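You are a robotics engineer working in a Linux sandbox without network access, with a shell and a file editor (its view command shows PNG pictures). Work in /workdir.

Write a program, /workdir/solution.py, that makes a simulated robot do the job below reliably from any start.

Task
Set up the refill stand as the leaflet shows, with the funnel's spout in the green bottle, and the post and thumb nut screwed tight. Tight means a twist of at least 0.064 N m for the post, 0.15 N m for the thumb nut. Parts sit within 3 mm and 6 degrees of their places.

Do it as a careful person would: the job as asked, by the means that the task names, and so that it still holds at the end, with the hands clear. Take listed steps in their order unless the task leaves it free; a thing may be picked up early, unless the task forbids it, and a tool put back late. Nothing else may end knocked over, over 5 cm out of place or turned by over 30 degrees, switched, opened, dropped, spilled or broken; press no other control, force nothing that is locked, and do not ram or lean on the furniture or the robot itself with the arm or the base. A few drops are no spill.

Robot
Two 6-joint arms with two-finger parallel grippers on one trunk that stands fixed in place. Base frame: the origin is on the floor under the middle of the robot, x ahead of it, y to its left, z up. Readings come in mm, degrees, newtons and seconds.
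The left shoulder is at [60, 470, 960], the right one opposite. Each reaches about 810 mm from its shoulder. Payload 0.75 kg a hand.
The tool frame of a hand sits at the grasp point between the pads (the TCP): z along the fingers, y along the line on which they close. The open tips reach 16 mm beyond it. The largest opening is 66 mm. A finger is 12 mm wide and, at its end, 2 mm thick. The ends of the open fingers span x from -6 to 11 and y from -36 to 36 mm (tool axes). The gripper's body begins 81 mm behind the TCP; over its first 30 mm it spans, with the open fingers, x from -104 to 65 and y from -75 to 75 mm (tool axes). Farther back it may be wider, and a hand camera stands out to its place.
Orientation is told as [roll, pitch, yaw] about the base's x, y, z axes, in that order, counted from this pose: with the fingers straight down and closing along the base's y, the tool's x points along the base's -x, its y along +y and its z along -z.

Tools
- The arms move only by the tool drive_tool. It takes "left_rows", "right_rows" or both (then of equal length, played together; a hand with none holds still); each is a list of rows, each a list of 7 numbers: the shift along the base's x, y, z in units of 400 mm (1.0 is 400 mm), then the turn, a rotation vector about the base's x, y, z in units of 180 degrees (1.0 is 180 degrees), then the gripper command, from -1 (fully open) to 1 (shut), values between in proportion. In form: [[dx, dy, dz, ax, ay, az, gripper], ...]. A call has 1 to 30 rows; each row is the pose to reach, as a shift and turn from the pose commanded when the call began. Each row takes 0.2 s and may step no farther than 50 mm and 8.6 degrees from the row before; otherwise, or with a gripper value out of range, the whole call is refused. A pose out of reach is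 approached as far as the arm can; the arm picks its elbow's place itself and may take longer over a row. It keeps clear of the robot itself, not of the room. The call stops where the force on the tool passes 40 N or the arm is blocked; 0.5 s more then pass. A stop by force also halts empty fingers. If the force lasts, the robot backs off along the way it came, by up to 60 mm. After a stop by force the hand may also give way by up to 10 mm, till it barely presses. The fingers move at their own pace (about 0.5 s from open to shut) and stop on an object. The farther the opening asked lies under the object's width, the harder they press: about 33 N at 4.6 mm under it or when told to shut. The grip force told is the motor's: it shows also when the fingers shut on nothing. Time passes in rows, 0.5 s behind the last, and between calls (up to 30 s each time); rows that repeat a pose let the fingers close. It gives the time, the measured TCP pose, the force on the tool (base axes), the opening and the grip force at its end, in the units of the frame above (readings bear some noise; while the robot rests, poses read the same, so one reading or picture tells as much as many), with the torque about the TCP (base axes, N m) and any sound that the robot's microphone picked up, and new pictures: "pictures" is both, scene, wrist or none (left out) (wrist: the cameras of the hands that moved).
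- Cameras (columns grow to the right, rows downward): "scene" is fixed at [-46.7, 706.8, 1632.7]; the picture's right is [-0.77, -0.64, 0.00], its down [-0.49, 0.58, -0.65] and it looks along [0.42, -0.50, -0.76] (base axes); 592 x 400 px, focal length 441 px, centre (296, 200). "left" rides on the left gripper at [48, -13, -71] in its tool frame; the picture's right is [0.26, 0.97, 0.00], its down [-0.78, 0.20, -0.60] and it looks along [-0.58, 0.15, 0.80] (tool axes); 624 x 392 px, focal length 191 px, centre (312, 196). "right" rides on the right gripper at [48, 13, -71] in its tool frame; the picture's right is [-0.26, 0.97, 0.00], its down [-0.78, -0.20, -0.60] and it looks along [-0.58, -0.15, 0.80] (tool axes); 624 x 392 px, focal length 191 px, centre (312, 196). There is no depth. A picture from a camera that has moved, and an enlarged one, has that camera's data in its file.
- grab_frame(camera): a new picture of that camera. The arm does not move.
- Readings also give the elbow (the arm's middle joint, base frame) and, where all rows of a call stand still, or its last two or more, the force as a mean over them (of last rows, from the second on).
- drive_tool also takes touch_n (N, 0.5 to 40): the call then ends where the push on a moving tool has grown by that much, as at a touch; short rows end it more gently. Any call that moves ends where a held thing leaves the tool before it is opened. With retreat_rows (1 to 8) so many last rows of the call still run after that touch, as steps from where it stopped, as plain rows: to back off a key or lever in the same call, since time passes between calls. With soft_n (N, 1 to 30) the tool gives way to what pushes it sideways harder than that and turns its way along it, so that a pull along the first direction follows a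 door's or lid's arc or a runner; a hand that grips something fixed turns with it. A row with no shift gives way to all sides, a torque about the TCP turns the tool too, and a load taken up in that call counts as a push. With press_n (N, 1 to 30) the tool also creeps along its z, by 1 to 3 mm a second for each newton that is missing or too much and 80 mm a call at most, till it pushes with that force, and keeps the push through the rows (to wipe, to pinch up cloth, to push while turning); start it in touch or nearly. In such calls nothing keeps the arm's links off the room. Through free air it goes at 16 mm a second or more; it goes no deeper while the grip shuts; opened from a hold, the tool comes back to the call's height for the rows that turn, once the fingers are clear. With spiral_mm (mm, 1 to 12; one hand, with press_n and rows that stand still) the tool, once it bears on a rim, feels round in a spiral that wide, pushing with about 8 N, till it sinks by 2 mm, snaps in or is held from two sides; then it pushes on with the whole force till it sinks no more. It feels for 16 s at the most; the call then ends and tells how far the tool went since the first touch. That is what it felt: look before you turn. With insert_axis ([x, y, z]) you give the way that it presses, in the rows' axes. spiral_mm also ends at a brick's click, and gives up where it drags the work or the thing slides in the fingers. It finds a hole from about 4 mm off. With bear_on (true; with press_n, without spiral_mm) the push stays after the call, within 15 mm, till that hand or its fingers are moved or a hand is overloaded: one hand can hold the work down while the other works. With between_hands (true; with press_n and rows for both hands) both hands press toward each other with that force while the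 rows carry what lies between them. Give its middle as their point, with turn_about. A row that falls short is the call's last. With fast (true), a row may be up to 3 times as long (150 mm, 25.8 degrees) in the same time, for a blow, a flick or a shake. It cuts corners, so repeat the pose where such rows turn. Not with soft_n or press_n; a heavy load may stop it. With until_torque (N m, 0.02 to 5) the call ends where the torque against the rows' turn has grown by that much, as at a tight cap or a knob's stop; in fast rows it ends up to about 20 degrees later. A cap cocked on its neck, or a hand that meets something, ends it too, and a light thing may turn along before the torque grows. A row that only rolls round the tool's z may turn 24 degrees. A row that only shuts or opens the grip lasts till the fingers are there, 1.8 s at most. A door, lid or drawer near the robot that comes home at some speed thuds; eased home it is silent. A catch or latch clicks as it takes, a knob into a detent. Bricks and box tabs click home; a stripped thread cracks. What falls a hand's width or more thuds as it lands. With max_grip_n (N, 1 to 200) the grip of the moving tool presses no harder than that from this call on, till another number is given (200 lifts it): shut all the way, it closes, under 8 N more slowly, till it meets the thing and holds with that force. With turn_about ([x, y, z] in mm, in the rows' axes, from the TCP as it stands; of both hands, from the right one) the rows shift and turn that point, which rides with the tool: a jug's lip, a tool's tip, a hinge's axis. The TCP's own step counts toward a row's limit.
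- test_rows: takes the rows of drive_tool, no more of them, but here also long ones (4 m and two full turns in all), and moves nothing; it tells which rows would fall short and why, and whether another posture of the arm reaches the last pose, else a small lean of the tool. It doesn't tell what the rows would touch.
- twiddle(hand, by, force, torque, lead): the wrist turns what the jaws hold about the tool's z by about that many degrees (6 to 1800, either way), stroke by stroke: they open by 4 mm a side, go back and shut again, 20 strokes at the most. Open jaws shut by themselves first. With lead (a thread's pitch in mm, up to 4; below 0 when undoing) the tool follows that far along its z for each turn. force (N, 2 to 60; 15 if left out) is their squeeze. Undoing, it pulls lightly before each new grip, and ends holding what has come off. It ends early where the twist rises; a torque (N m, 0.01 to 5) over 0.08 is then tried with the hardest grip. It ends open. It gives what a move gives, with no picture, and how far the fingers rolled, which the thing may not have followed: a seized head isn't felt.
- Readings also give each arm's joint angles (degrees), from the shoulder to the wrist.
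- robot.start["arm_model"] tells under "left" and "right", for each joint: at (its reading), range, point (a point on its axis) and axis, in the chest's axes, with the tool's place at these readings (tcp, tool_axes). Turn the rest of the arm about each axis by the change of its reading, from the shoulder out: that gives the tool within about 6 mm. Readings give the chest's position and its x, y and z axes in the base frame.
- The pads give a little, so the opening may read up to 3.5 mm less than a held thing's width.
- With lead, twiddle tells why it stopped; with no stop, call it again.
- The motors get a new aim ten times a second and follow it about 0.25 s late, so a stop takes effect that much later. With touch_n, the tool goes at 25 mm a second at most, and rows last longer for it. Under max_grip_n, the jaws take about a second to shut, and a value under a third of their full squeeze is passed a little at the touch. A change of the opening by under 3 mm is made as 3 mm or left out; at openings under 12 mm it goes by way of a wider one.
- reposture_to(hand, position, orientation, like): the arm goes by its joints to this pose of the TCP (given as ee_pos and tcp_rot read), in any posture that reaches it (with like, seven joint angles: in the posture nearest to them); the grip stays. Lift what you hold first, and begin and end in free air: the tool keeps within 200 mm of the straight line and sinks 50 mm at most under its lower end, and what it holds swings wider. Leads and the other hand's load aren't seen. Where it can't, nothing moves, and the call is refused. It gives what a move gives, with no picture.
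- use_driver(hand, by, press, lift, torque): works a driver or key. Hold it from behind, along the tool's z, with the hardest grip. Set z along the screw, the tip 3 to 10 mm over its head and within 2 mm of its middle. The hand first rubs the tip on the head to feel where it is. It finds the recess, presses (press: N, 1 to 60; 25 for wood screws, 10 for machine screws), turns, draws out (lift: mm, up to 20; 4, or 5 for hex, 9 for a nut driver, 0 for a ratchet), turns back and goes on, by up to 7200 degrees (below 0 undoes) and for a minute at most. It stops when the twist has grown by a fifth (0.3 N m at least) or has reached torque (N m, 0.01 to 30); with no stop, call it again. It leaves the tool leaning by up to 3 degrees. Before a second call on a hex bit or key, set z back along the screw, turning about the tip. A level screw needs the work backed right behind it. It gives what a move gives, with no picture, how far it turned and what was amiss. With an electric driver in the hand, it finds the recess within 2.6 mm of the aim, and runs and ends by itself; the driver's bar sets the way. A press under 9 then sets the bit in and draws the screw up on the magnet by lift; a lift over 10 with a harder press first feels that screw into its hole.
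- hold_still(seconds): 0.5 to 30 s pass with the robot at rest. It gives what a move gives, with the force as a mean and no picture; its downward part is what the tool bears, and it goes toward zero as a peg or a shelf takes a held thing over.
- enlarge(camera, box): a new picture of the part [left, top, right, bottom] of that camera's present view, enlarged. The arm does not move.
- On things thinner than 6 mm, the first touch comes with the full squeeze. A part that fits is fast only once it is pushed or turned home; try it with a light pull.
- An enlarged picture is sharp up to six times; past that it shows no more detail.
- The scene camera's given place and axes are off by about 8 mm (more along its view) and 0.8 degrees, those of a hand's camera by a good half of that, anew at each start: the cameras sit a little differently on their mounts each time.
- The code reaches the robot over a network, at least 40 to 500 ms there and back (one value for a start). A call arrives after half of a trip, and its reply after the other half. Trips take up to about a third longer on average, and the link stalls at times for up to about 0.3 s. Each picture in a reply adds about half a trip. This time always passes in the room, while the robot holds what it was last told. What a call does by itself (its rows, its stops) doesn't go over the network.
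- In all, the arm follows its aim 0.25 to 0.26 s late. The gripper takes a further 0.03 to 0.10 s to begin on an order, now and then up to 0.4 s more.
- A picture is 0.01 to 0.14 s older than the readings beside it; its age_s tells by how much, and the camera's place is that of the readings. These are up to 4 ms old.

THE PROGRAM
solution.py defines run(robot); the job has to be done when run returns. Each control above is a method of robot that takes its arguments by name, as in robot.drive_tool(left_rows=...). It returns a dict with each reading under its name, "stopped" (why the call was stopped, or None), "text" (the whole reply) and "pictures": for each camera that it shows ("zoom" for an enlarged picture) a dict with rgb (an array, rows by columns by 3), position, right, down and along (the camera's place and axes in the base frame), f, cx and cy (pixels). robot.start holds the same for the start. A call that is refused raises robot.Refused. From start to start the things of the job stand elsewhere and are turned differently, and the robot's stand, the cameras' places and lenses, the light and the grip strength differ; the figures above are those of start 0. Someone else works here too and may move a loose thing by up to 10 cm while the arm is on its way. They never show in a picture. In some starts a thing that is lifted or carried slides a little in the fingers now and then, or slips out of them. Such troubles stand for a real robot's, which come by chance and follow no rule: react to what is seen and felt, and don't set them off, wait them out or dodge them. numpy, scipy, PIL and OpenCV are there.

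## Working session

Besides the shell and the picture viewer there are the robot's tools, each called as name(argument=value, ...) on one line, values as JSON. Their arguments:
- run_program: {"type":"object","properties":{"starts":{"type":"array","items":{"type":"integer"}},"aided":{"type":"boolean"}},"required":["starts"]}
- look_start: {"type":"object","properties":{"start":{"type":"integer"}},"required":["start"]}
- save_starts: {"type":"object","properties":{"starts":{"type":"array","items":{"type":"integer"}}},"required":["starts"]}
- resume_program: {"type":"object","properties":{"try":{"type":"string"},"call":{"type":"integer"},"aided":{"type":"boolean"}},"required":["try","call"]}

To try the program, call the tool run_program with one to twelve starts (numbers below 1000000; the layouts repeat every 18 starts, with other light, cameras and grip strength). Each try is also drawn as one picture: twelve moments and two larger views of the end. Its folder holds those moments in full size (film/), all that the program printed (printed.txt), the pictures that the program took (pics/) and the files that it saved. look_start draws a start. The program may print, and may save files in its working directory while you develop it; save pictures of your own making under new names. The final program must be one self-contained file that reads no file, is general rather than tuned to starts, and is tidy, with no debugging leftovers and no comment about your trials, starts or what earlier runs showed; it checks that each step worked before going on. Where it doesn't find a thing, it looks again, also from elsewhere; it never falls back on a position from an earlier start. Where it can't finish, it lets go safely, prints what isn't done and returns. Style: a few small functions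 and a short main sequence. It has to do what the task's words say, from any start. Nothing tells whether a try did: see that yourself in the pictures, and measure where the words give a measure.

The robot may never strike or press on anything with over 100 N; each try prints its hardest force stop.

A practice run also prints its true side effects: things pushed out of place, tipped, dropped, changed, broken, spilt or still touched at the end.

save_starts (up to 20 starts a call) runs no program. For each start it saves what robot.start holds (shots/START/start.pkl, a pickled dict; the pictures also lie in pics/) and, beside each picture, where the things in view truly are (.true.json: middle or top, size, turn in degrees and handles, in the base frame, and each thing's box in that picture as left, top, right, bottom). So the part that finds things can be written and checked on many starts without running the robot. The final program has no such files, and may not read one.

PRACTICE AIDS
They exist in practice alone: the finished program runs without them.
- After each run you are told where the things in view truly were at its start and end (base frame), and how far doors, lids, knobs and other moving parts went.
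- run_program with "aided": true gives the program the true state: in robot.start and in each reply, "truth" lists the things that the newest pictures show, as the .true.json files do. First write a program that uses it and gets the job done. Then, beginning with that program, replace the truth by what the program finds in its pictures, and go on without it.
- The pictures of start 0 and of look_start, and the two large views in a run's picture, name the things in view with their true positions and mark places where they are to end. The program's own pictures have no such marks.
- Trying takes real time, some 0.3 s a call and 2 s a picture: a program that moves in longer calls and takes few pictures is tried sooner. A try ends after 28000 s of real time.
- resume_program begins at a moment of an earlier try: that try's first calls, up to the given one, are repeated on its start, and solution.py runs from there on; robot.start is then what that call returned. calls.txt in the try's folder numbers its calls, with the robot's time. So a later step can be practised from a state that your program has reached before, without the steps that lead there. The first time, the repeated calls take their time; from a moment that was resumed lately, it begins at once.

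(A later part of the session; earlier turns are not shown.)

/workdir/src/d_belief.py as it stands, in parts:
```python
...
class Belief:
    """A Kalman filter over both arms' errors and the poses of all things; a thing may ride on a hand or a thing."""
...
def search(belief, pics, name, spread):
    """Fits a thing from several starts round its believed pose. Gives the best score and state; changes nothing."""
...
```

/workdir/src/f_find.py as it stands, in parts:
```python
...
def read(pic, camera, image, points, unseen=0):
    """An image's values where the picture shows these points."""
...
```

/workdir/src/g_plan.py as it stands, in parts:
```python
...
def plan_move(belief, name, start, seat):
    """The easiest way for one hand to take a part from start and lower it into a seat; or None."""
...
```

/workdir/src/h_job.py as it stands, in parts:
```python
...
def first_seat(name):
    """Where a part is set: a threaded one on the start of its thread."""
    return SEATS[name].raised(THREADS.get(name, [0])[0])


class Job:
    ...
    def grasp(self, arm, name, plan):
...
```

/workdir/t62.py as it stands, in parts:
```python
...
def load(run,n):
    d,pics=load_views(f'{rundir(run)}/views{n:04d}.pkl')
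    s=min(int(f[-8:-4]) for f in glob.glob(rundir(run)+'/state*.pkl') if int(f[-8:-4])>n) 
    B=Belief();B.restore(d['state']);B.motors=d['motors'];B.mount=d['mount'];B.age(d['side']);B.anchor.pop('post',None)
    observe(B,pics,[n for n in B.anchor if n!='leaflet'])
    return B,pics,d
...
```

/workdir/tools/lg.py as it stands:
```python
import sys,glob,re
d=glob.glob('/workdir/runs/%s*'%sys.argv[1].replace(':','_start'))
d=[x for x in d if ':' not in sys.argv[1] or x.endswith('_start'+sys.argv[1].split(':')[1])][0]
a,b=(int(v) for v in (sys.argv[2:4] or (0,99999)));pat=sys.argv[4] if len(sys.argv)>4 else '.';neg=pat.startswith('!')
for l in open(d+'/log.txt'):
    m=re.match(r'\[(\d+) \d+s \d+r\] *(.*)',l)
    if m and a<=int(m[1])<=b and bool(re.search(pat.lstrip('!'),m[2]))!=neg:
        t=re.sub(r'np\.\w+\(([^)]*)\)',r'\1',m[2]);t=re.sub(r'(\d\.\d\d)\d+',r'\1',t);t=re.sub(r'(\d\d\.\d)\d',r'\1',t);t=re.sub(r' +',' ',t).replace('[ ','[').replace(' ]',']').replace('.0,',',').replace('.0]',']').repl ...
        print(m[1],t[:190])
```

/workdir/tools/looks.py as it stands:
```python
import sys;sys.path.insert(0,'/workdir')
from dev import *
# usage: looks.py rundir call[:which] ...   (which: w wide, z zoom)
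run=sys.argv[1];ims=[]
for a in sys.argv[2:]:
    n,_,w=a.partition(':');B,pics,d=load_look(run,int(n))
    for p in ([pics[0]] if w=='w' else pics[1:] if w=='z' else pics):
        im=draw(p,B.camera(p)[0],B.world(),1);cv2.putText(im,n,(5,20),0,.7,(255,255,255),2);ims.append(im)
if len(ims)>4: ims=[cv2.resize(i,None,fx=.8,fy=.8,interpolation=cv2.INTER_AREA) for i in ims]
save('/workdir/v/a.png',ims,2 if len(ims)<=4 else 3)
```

```bash
cd /workdir && export OMP_NUM_THREADS=1 && for s in 99 100 91; do python3 tools/lg.py 037:$s 0 2000 'STEP|lined|seen|down|post err' | awk '/STEP mount post/{p=1} /STEP screw post/{p=0} p' | cut -c1-100; done
```

```text
93 STEP mount post
124 lined up 1.00 [0.33 -0.12 12.3] 0.48
125 down [3.75 0.48 10.9] [-0.2, 0.3, 9.2] 1
126 down [2.53 0.17 10.8] [3.7, 4.1, 7.4] 2
127 down [4.62 0.57 10.3] [2.2, 4, 14.3] 3
128 down [5.69 0.9 9.97] [1.3, 2.4, 13.5] 4
131 seen [1.85 0.22 10.8] 0.15
140 lined up 1.00 [0.06 -0.12 11.5] 0.22
141 down [7.94 1.79 11.] [2.6, 4, 9.4] 1
142 down [5.75 1.59 10.9] [2.8, 4.7, 1.5] 2
143 down [5.78 0.87 10.8] [2.1, 3.9, 10.4] 3
144 down [5.09 -0.2 10.9] [1.9, 2.5, 11.3] 4
147 seen [1.62 0.28 11.3] 0.89
159 lined up 1.00 [2.24 0.17 14.9] 1.14
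160 down [3.7 0.77 11.4] [3.8, 5.7, 2] 0
161 down [5.94 1.18 10.9] [2.4, 2.4, 10.9] 1
162 down [2.83 0.62 11] [2.7, 4.5, 5.8] 2
163 down [0.48 -0.36 10.8] [-0.6, 0.3, 8] 3
164 down [5.6 -0.13 10.3] [1.6, 3.4, 13.9] 4
167 seen [3.87 0.15 11.4] 2.78
179 lined up 1.00 [3.62 1.73 14.8] 1.01
180 down [3.44 1.46 11.4] [3.9, 4.6, 4.3] 0
181 down [5.07 1.98 11.3] [1.1, 4.4, 4.3] 1
182 down [4.55 2.25 11.4] [3.3, 4.2, 7.1] 2
183 down [3.54 1.46 11.1] [3.4, 5, 8.3] 3
184 down [6.85 1.37 11] [1.3, 4, 14.1] 4
187 seen [2.27 0.83 11.2] 0.93
194 lined up 1.00 [-0.17 -0.11 11.5] 0.48
195 down [-0.68 0.11 5.55] [-1.9, -2.2, 0.6] 0
196 down [3.26 1.54 2.73] [-1.1, -0.6, 0.4] 0
197 down [3.46 1.07 1.03] [-1.4, -2.4, 9.9] 0
200 seen [-0.57 -0.02 0.96] 0.51
206 post err [-0.13 1.29 0.52] tilt 0.6/0 yaw -80.5/-77.0 [360, -37, 853] @ 206
95 STEP mount post
127 lined up 1.00 [-0.39 -0.38 12.5] 0.53
128 down [3.55 1.57 10.2] [0.4, -0.1, 9] 0
129 down [6.32 1.61 10.1] [1.6, 3.1, 14.2] 1
130 down [2.8 1.11 10.5] [2.5, 5.1, 5.8] 2
131 down [3.72 1.04 10.2] [0, 0.9, 15.2] 3
132 down [5.29 0.96 10] [0, 1.7, 17.8] 4
135 seen [1.03 -0.33 10.7] 0.80
144 lined up 1.00 [-0.46 0.26 12.8] 0.46
145 down [2.86 0.92 10.9] [-0.5, 0.4, 8] 0
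146 down [5.1 2.22 10.7] [-0.1, 1.9, 9.1] 1
147 down [2.89 1.22 10.9] [1.7, 4.5, 4.8] 2
148 down [4.95 1.31 10.8] [-1.1, 2.5, 11.6] 3
149 down [3.36 0.96 10.6] [0.7, 3.2, 14] 4
152 seen [1.81 0.39 11.1] 0.52
164 lined up 1.00 [0.3 -0.76 12.4] 0.31
165 down [4.86 1.31 11.3] [0.6, 3.3, 9.2] 1
166 down [1.91 0.96 11.3] [2.2, 3.4, 0.4] 2
167 down [-0.49 0.18 11.3] [-1.2, -1.9, 5.4] 3
168 down [3.59 0.57 11.1] [-1.1, 0.2, 9.3] 4
171 seen [1.53 -0.77 11.3] 1.06
177 lined up 1.00 [-0.12 0.15 12.9] 0.29
178 down [5.45 1.59 10.9] [1.3, 2.3, 10.1] 0
179 down [6.88 1.68 10.9] [0, 2.8, 11.4] 1
180 down [2.67 0.73 11.1] [2.4, 4.8, 5.6] 2
181 down [0.3 0.25 10.7] [-2.1, -2.2, 11.4] 3
182 down [4.78 0.51 10.8] [0.2, 2.4, 14.5] 4
185 seen [1.76 0.18 11.1] 0.77
197 lined up 1.00 [-0.29 0.45 13.2] 0.36
198 down [4.21 1.88 10.9] [-1, 1.1, 7.7] 0
199 down [6.23 2.35 10.8] [0.4, 2.9, 10.6] 1
200 down [2.86 1.38 11] [1.5, 6, 3.5] 2
201 down [1.07 1. 11] [-1.2, -1.4, 9.9] 3
202 down [4.04 0.99 10.8] [-1.1, 0.8, 13.4] 4
205 seen [1.17 0.73 11] 0.77
212 lined up 1.00 [0.11 -0.22 12.9] 0.28
213 down [0.77 0.38 6.79] [-0.3, 0.5, 0.1] 0
214 down [-0.23 -0.43 0.71] [-0.7, -3.4, 6.9] 0
217 seen [-1.13 -0.01 0.72] 0.26
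223 post err [-5.36 0.62 -0.88] tilt 0.2/0 yaw 14.5/17.0 [284, -45, 853] @ 223
102 STEP mount post
140 lined up 1.00 [1.2 2.14 11.9] 0.86
141 down [-1.11 -1.37 10.4] [-2.9, -3.1, -0.6] 1
142 down [-2.4 -3.45 9.93] [2.3, 2.3, 8.9] 2
143 down [-0.5 -1.69 10.1] [3.8, 3.1, 3.2] 3
144 down [-0.23 -1.33 9.94] [3.4, 1.2, 10.4] 4
147 seen [-2.16 -3.16 9.93] 1.86
153 lined up 1.00 [0.31 -0.21 11.7] 0.73
154 down [-2.66 -4.33 9.88] [1.2, 1.1, 9] 0
155 down [-3.68 -6.7 9.57] [1.5, 2.3, 13.1] 1
156 down [-1.1 -2.24 9.87] [4.7, 3.3, 6.3] 2
157 down [-0.55 -2.51 9.69] [3.3, 3.3, 13.2] 3
158 down [-0.22 -2.88 9.62] [1.7, 1.7, 14.3] 4
161 seen [-1.05 -2.28 10] 1.25
171 lined up 1.00 [0. -0.48 12.2] 0.39
172 down [-1.39 -1.14 4.57] [1, 0.7, -0.2] 0
173 down [-0.88 -1.28 -0.12] [-0.5, -1.6, 8.5] 0
176 seen [-0.45 0.24 -0.49] 0.58
182 post err [1.7 11.5 -1.02] tilt 0.2/0 yaw 128.3/129.0 [453, -149, 853] @ 182
```

```bash
cd /workdir && export OMP_NUM_THREADS=1 && python3 tools/lg.py 037:96 440 700 'lined|seen|err|in hand|TROUBLE|sits' | cut -c1-110 | head -40; python3 tools/looks.py 037:96 520:z 530:z 548:z 558:z
```

```text
443 seen [1.53 0.06 -0.24] 0.51
449 sits bottle [1.38 -0.17 -0.04] 0.13 175.3
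449 bottle err [4.06 0.46 -0.28] tilt 0.0/0 yaw -58.3/-26.0 [363, -22, 810] @ 449
449 foot err [4.9 0.53 -0.68] tilt 0.5/0 yaw 90.3/90.0 [363, -51, 765] @ 449
450 sits ring arm [-287.2 97.7 -126.7] 4.77 -130.1
467 in hand [2.23 -0.37 29.3] [0.01 0.02 -1.] 26.2
476 lined up 1.00 [-0.09 -0.42 50.7] 0.29
491 seen [-0.4 1.57 19.7] 0.17
495 lined up 0.00 [0.82 -0.02 29.2] 0.13
502 seen [0.04 1.34 26.4] 0.16
506 lined up 0.00 [0.75 -0.25 35.6] 0.12
516 seen [0.01 1.39 26.4] 0.43
520 lined up 0.00 [0.96 0.1 37.4] 0.00
530 seen [0.08 1.39 26.3] 0.75
534 lined up 0.00 [1.12 -0.01 38.9] 0.38
544 seen [0.02 1.41 26.4] 0.74
548 lined up 0.00 [1.54 0.3 38.9] 0.43
558 seen [0.09 1.1 26.8] 1.14
558 TROUBLE the ring arm does not go in None
562 ring arm err [1.12 1.31 0.88] tilt 1.2/1 yaw 90.6/91.0 [366, -57, 977] @ 562
571 lined up 1.00 [0.17 0.26 50.5] 0.49
581 seen [0.2 0.94 26.8] 0.36
585 lined up 0.00 [-0.76 -0.68 32.3] 0.52
592 seen [0.17 1.14 26.4] 0.77
596 lined up 0.00 [0.9 0.08 32.5] 0.61
604 seen [0.13 1.25 26.5] 0.73
608 lined up 0.00 [0.68 -0.2 32.1] 0.57
616 seen [-0.13 1.4 26.3] 1.35
620 lined up 0.00 [-1.28 0.08 29.2] 1.31
625 seen [-0.15 1.41 26.1] 1.79
629 lined up 0.00 [-1.02 -0.43 29.9] 1.49
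636 seen [-0.18 1.37 26.2] 1.89
636 TROUBLE the ring arm does not go in None
658 ring arm err [0.75 1.28 0.1] tilt 4.8/5 yaw -40.3/-40.0 [304, -417, 770] @ 658
658 sits ring arm [-286.2 99.4 -126.2] 4.83 -130.9
676 in hand [3.25 -0.19 29] [0.01 0.01 -1.] 26.2
688 lined up 1.00 [-0.57 -0.11 50.1] 0.75
698 seen [0.14 1.04 26.3] 0.74
```

View /workdir/v/a.png

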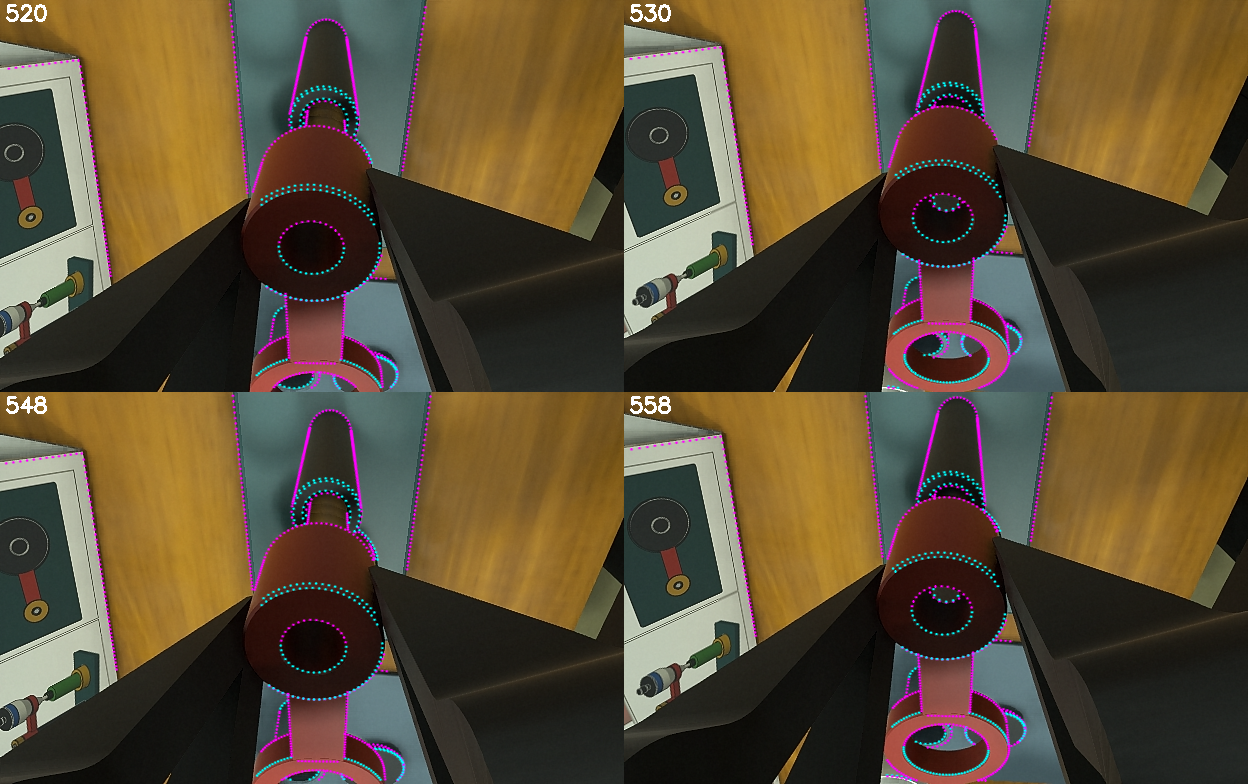

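```bash
cd /workdir; python3 tools/lg.py 037:96 476 503 'lined|seen|down' | cut -c1-110;  python3 tools/lg.py 037:96 688 740 'lined|seen|down' | cut -c1-110
```

```text
476 lined up 1.00 [-0.09 -0.42 50.7] 0.29
477 down [0.47 0.21 46.7] [1.2, 0.2, 0.1] 0
478 down [0.71 0.52 42.1] [-0.4, -0.3, 0.8] 0
479 down [1.18 0.24 39.5] [-0.2, 0.7, 1.6] 0
480 down [1.45 0.08 37.9] [-0.2, 0.6, 1.1] 0
481 down [1.12 0.01 35.1] [0.7, 0.8, 1.2] 0
482 down [1.23 -0.12 33] [0.1, 0, 0.9] 0
483 down [1.43 -0.16 30.5] [0.2, 0.2, 0.6] 0
484 down [0.73 0.35 27.8] [0.2, -0.3, 1] 0
485 down [0.85 0.09 27.3] [-0.5, -0.3, 6.6] 1
486 down [0.35 0.69 26] [-1, -0.8, 12.2] 2
487 down [0.35 0.69 25.9] [-3.8, -3.8, 11.8] 3
488 down [0.32 0.75 25.9] [-3.7, -3.5, 11.7] 4
491 seen [-0.4 1.57 19.7] 0.17
495 lined up 0.00 [0.82 -0.02 29.2] 0.13
496 down [0.81 -0.13 27.9] [-1.5, -1.3, 8.4] 1
497 down [0.44 0.91 26.9] [-2, -1.1, 12.5] 2
498 down [0.42 1.1 26.6] [-1.6, -2.9, 12.5] 3
499 down [0.48 1.05 26.4] [-6.7, -4.2, 11.5] 4
502 seen [0.04 1.34 26.4] 0.16
688 lined up 1.00 [-0.57 -0.11 50.1] 0.75
689 down [-0.1 -0.59 44.2] [-0.7, 0.2, 1.1] 0
690 down [-0.47 -0.58 37.7] [0.4, 0.9, 0.5] 0
691 down [-0.58 -0.38 31.4] [0, 0.1, 0.9] 0
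692 down [-0.2 -0.67 27.6] [-1.5, -0.3, 6.7] 0
693 down [0.27 0.22 26.3] [-2.5, -2.3, 13.7] 1
694 down [0.25 0.23 26.] [-3.5, -1.9, 15.5] 2
695 down [0.47 0.05 25.9] [-3.8, -2.8, 17.3] 3
698 seen [0.14 1.04 26.3] 0.74
702 lined up 0.00 [-0.59 -0.85 30.5] 0.61
703 down [-0.28 1.05 24.] [-0.2, -0.4, 1.8] 0
704 down [-0.62 1.19 17.3] [-1, -1.7, 1.6] 0
705 down [-0.29 1.22 11.8] [-2.4, -1, 2.4] 0
706 down [-0.48 0.96 4.84] [-2.5, -2.4, 0.4] 0
707 down [-0.57 0.83 2.13] [-3.3, -2.7, 9.8] 0
708 down [-0.42 0.74 1.93] [-4.3, -3.3, 13.6] 1
709 down [-0.32 0.64 1.93] [-6.7, -7, 9.7] 2
710 down [-0.12 0.53 1.83] [-11.5, -11.7, 10.2] 3
711 down [-0.13 0.43 1.83] [-11.3, -10.7, 8.7] 4
714 seen [-0.56 1.02 1.66] 0.56
```

```bash
cd /workdir && export OMP_NUM_THREADS=1 && cat > t66.py <<'EOF'
from dev import *
import re
for d in sorted(glob.glob('runs/03[017]_*')):
    L=open(d+'/log.txt').read().split('\n');last=None
    for i,l in enumerate(L):
        if 'CHECKPOINT' in l: last=int(l.split()[-1])
        m=re.search(r'\] plan (funnel|bottle|post|ring arm|thumb nut) \(.*\) (\S+) \S+ None',l)
        if m and float(m[2])>=60 and any('STEP mount' in x for x in L[i-3:i]):
            st=pickle.load(open(d+'/state%04d.pkl'%last,'rb'));B=Belief();B.__dict__.update(st['belief']);n=m[1]
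            p=plan_move(B,n,B[n],first_seat(n))
            print(d[5:],n,m[2],p and '%.1f %s %.0f %.0f'%(p.cost,p.side,np.degrees(np.arctan2(-p.grasp[2,0],-p.grasp[2,2])),p.width))
EOF
python3 t66.py > v/a.txt; cat > e.py <<'EOF'
from tools.sub import sub
sub('g_plan','''        yield abs(tilt) / 12 + 2 * k + 2 * (tilt < 0), width, grasps, costs''','''        yield abs(tilt) / 12 + 2 * k + 2 * (tilt < 0) + 12 * (tilt > 60), width, grasps, costs''')
sub('g_plan','''        if own > best.cost:
            break
''','''        if own > best.cost + 14:
            break
''')
EOF
python3 e.py; python3 t66.py > v/b.txt; paste v/a.txt <(cut -d' ' -f4- v/b.txt)
```

```text
030_start58 funnel 90.00 21.0 left 90 58	23.8 left -90 58
030_start58 funnel 90.00 21.0 left 90 58	23.0 left -90 58
030_start59 bottle 60.00 11.2 left 60 38	11.2 left 60 38
030_start59 funnel 90.00 21.5 right 90 58	24.9 right -75 58
030_start61 thumb nut 60.00 13.9 right -60 28	60.00 13.9 right -60 28
030_start62 funnel 90.00 21.0 left 90 58	21.8 left -75 58
030_start65 funnel 90.00 21.0 left 90 58	21.8 left -75 58
031_start63 ring arm 60.00 5.5 right 0 28	60.00 5.5 right 0 28
031_start69 funnel 75.00 19.9 left 75 58	20.5 left -60 58
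031_start83 funnel 90.00 21.0 left 90 58	21.8 left -75 58
031_start89 funnel 90.00 21.0 left 90 58	23.0 left -90 58
037_start101 funnel 90.00 21.0 left 90 58	21.8 left -75 58
037_start94 funnel 90.00 21.0 left 90 58	23.2 left -90 58
037_start95 bottle 60.00 10.7 left 60 38	10.7 left 60 38
037_start95 funnel 75.00 22.2 right -75 58	22.2 right -75 58
037_start98 funnel 90.00 21.0 left 90 58	21.8 left -75 58
```

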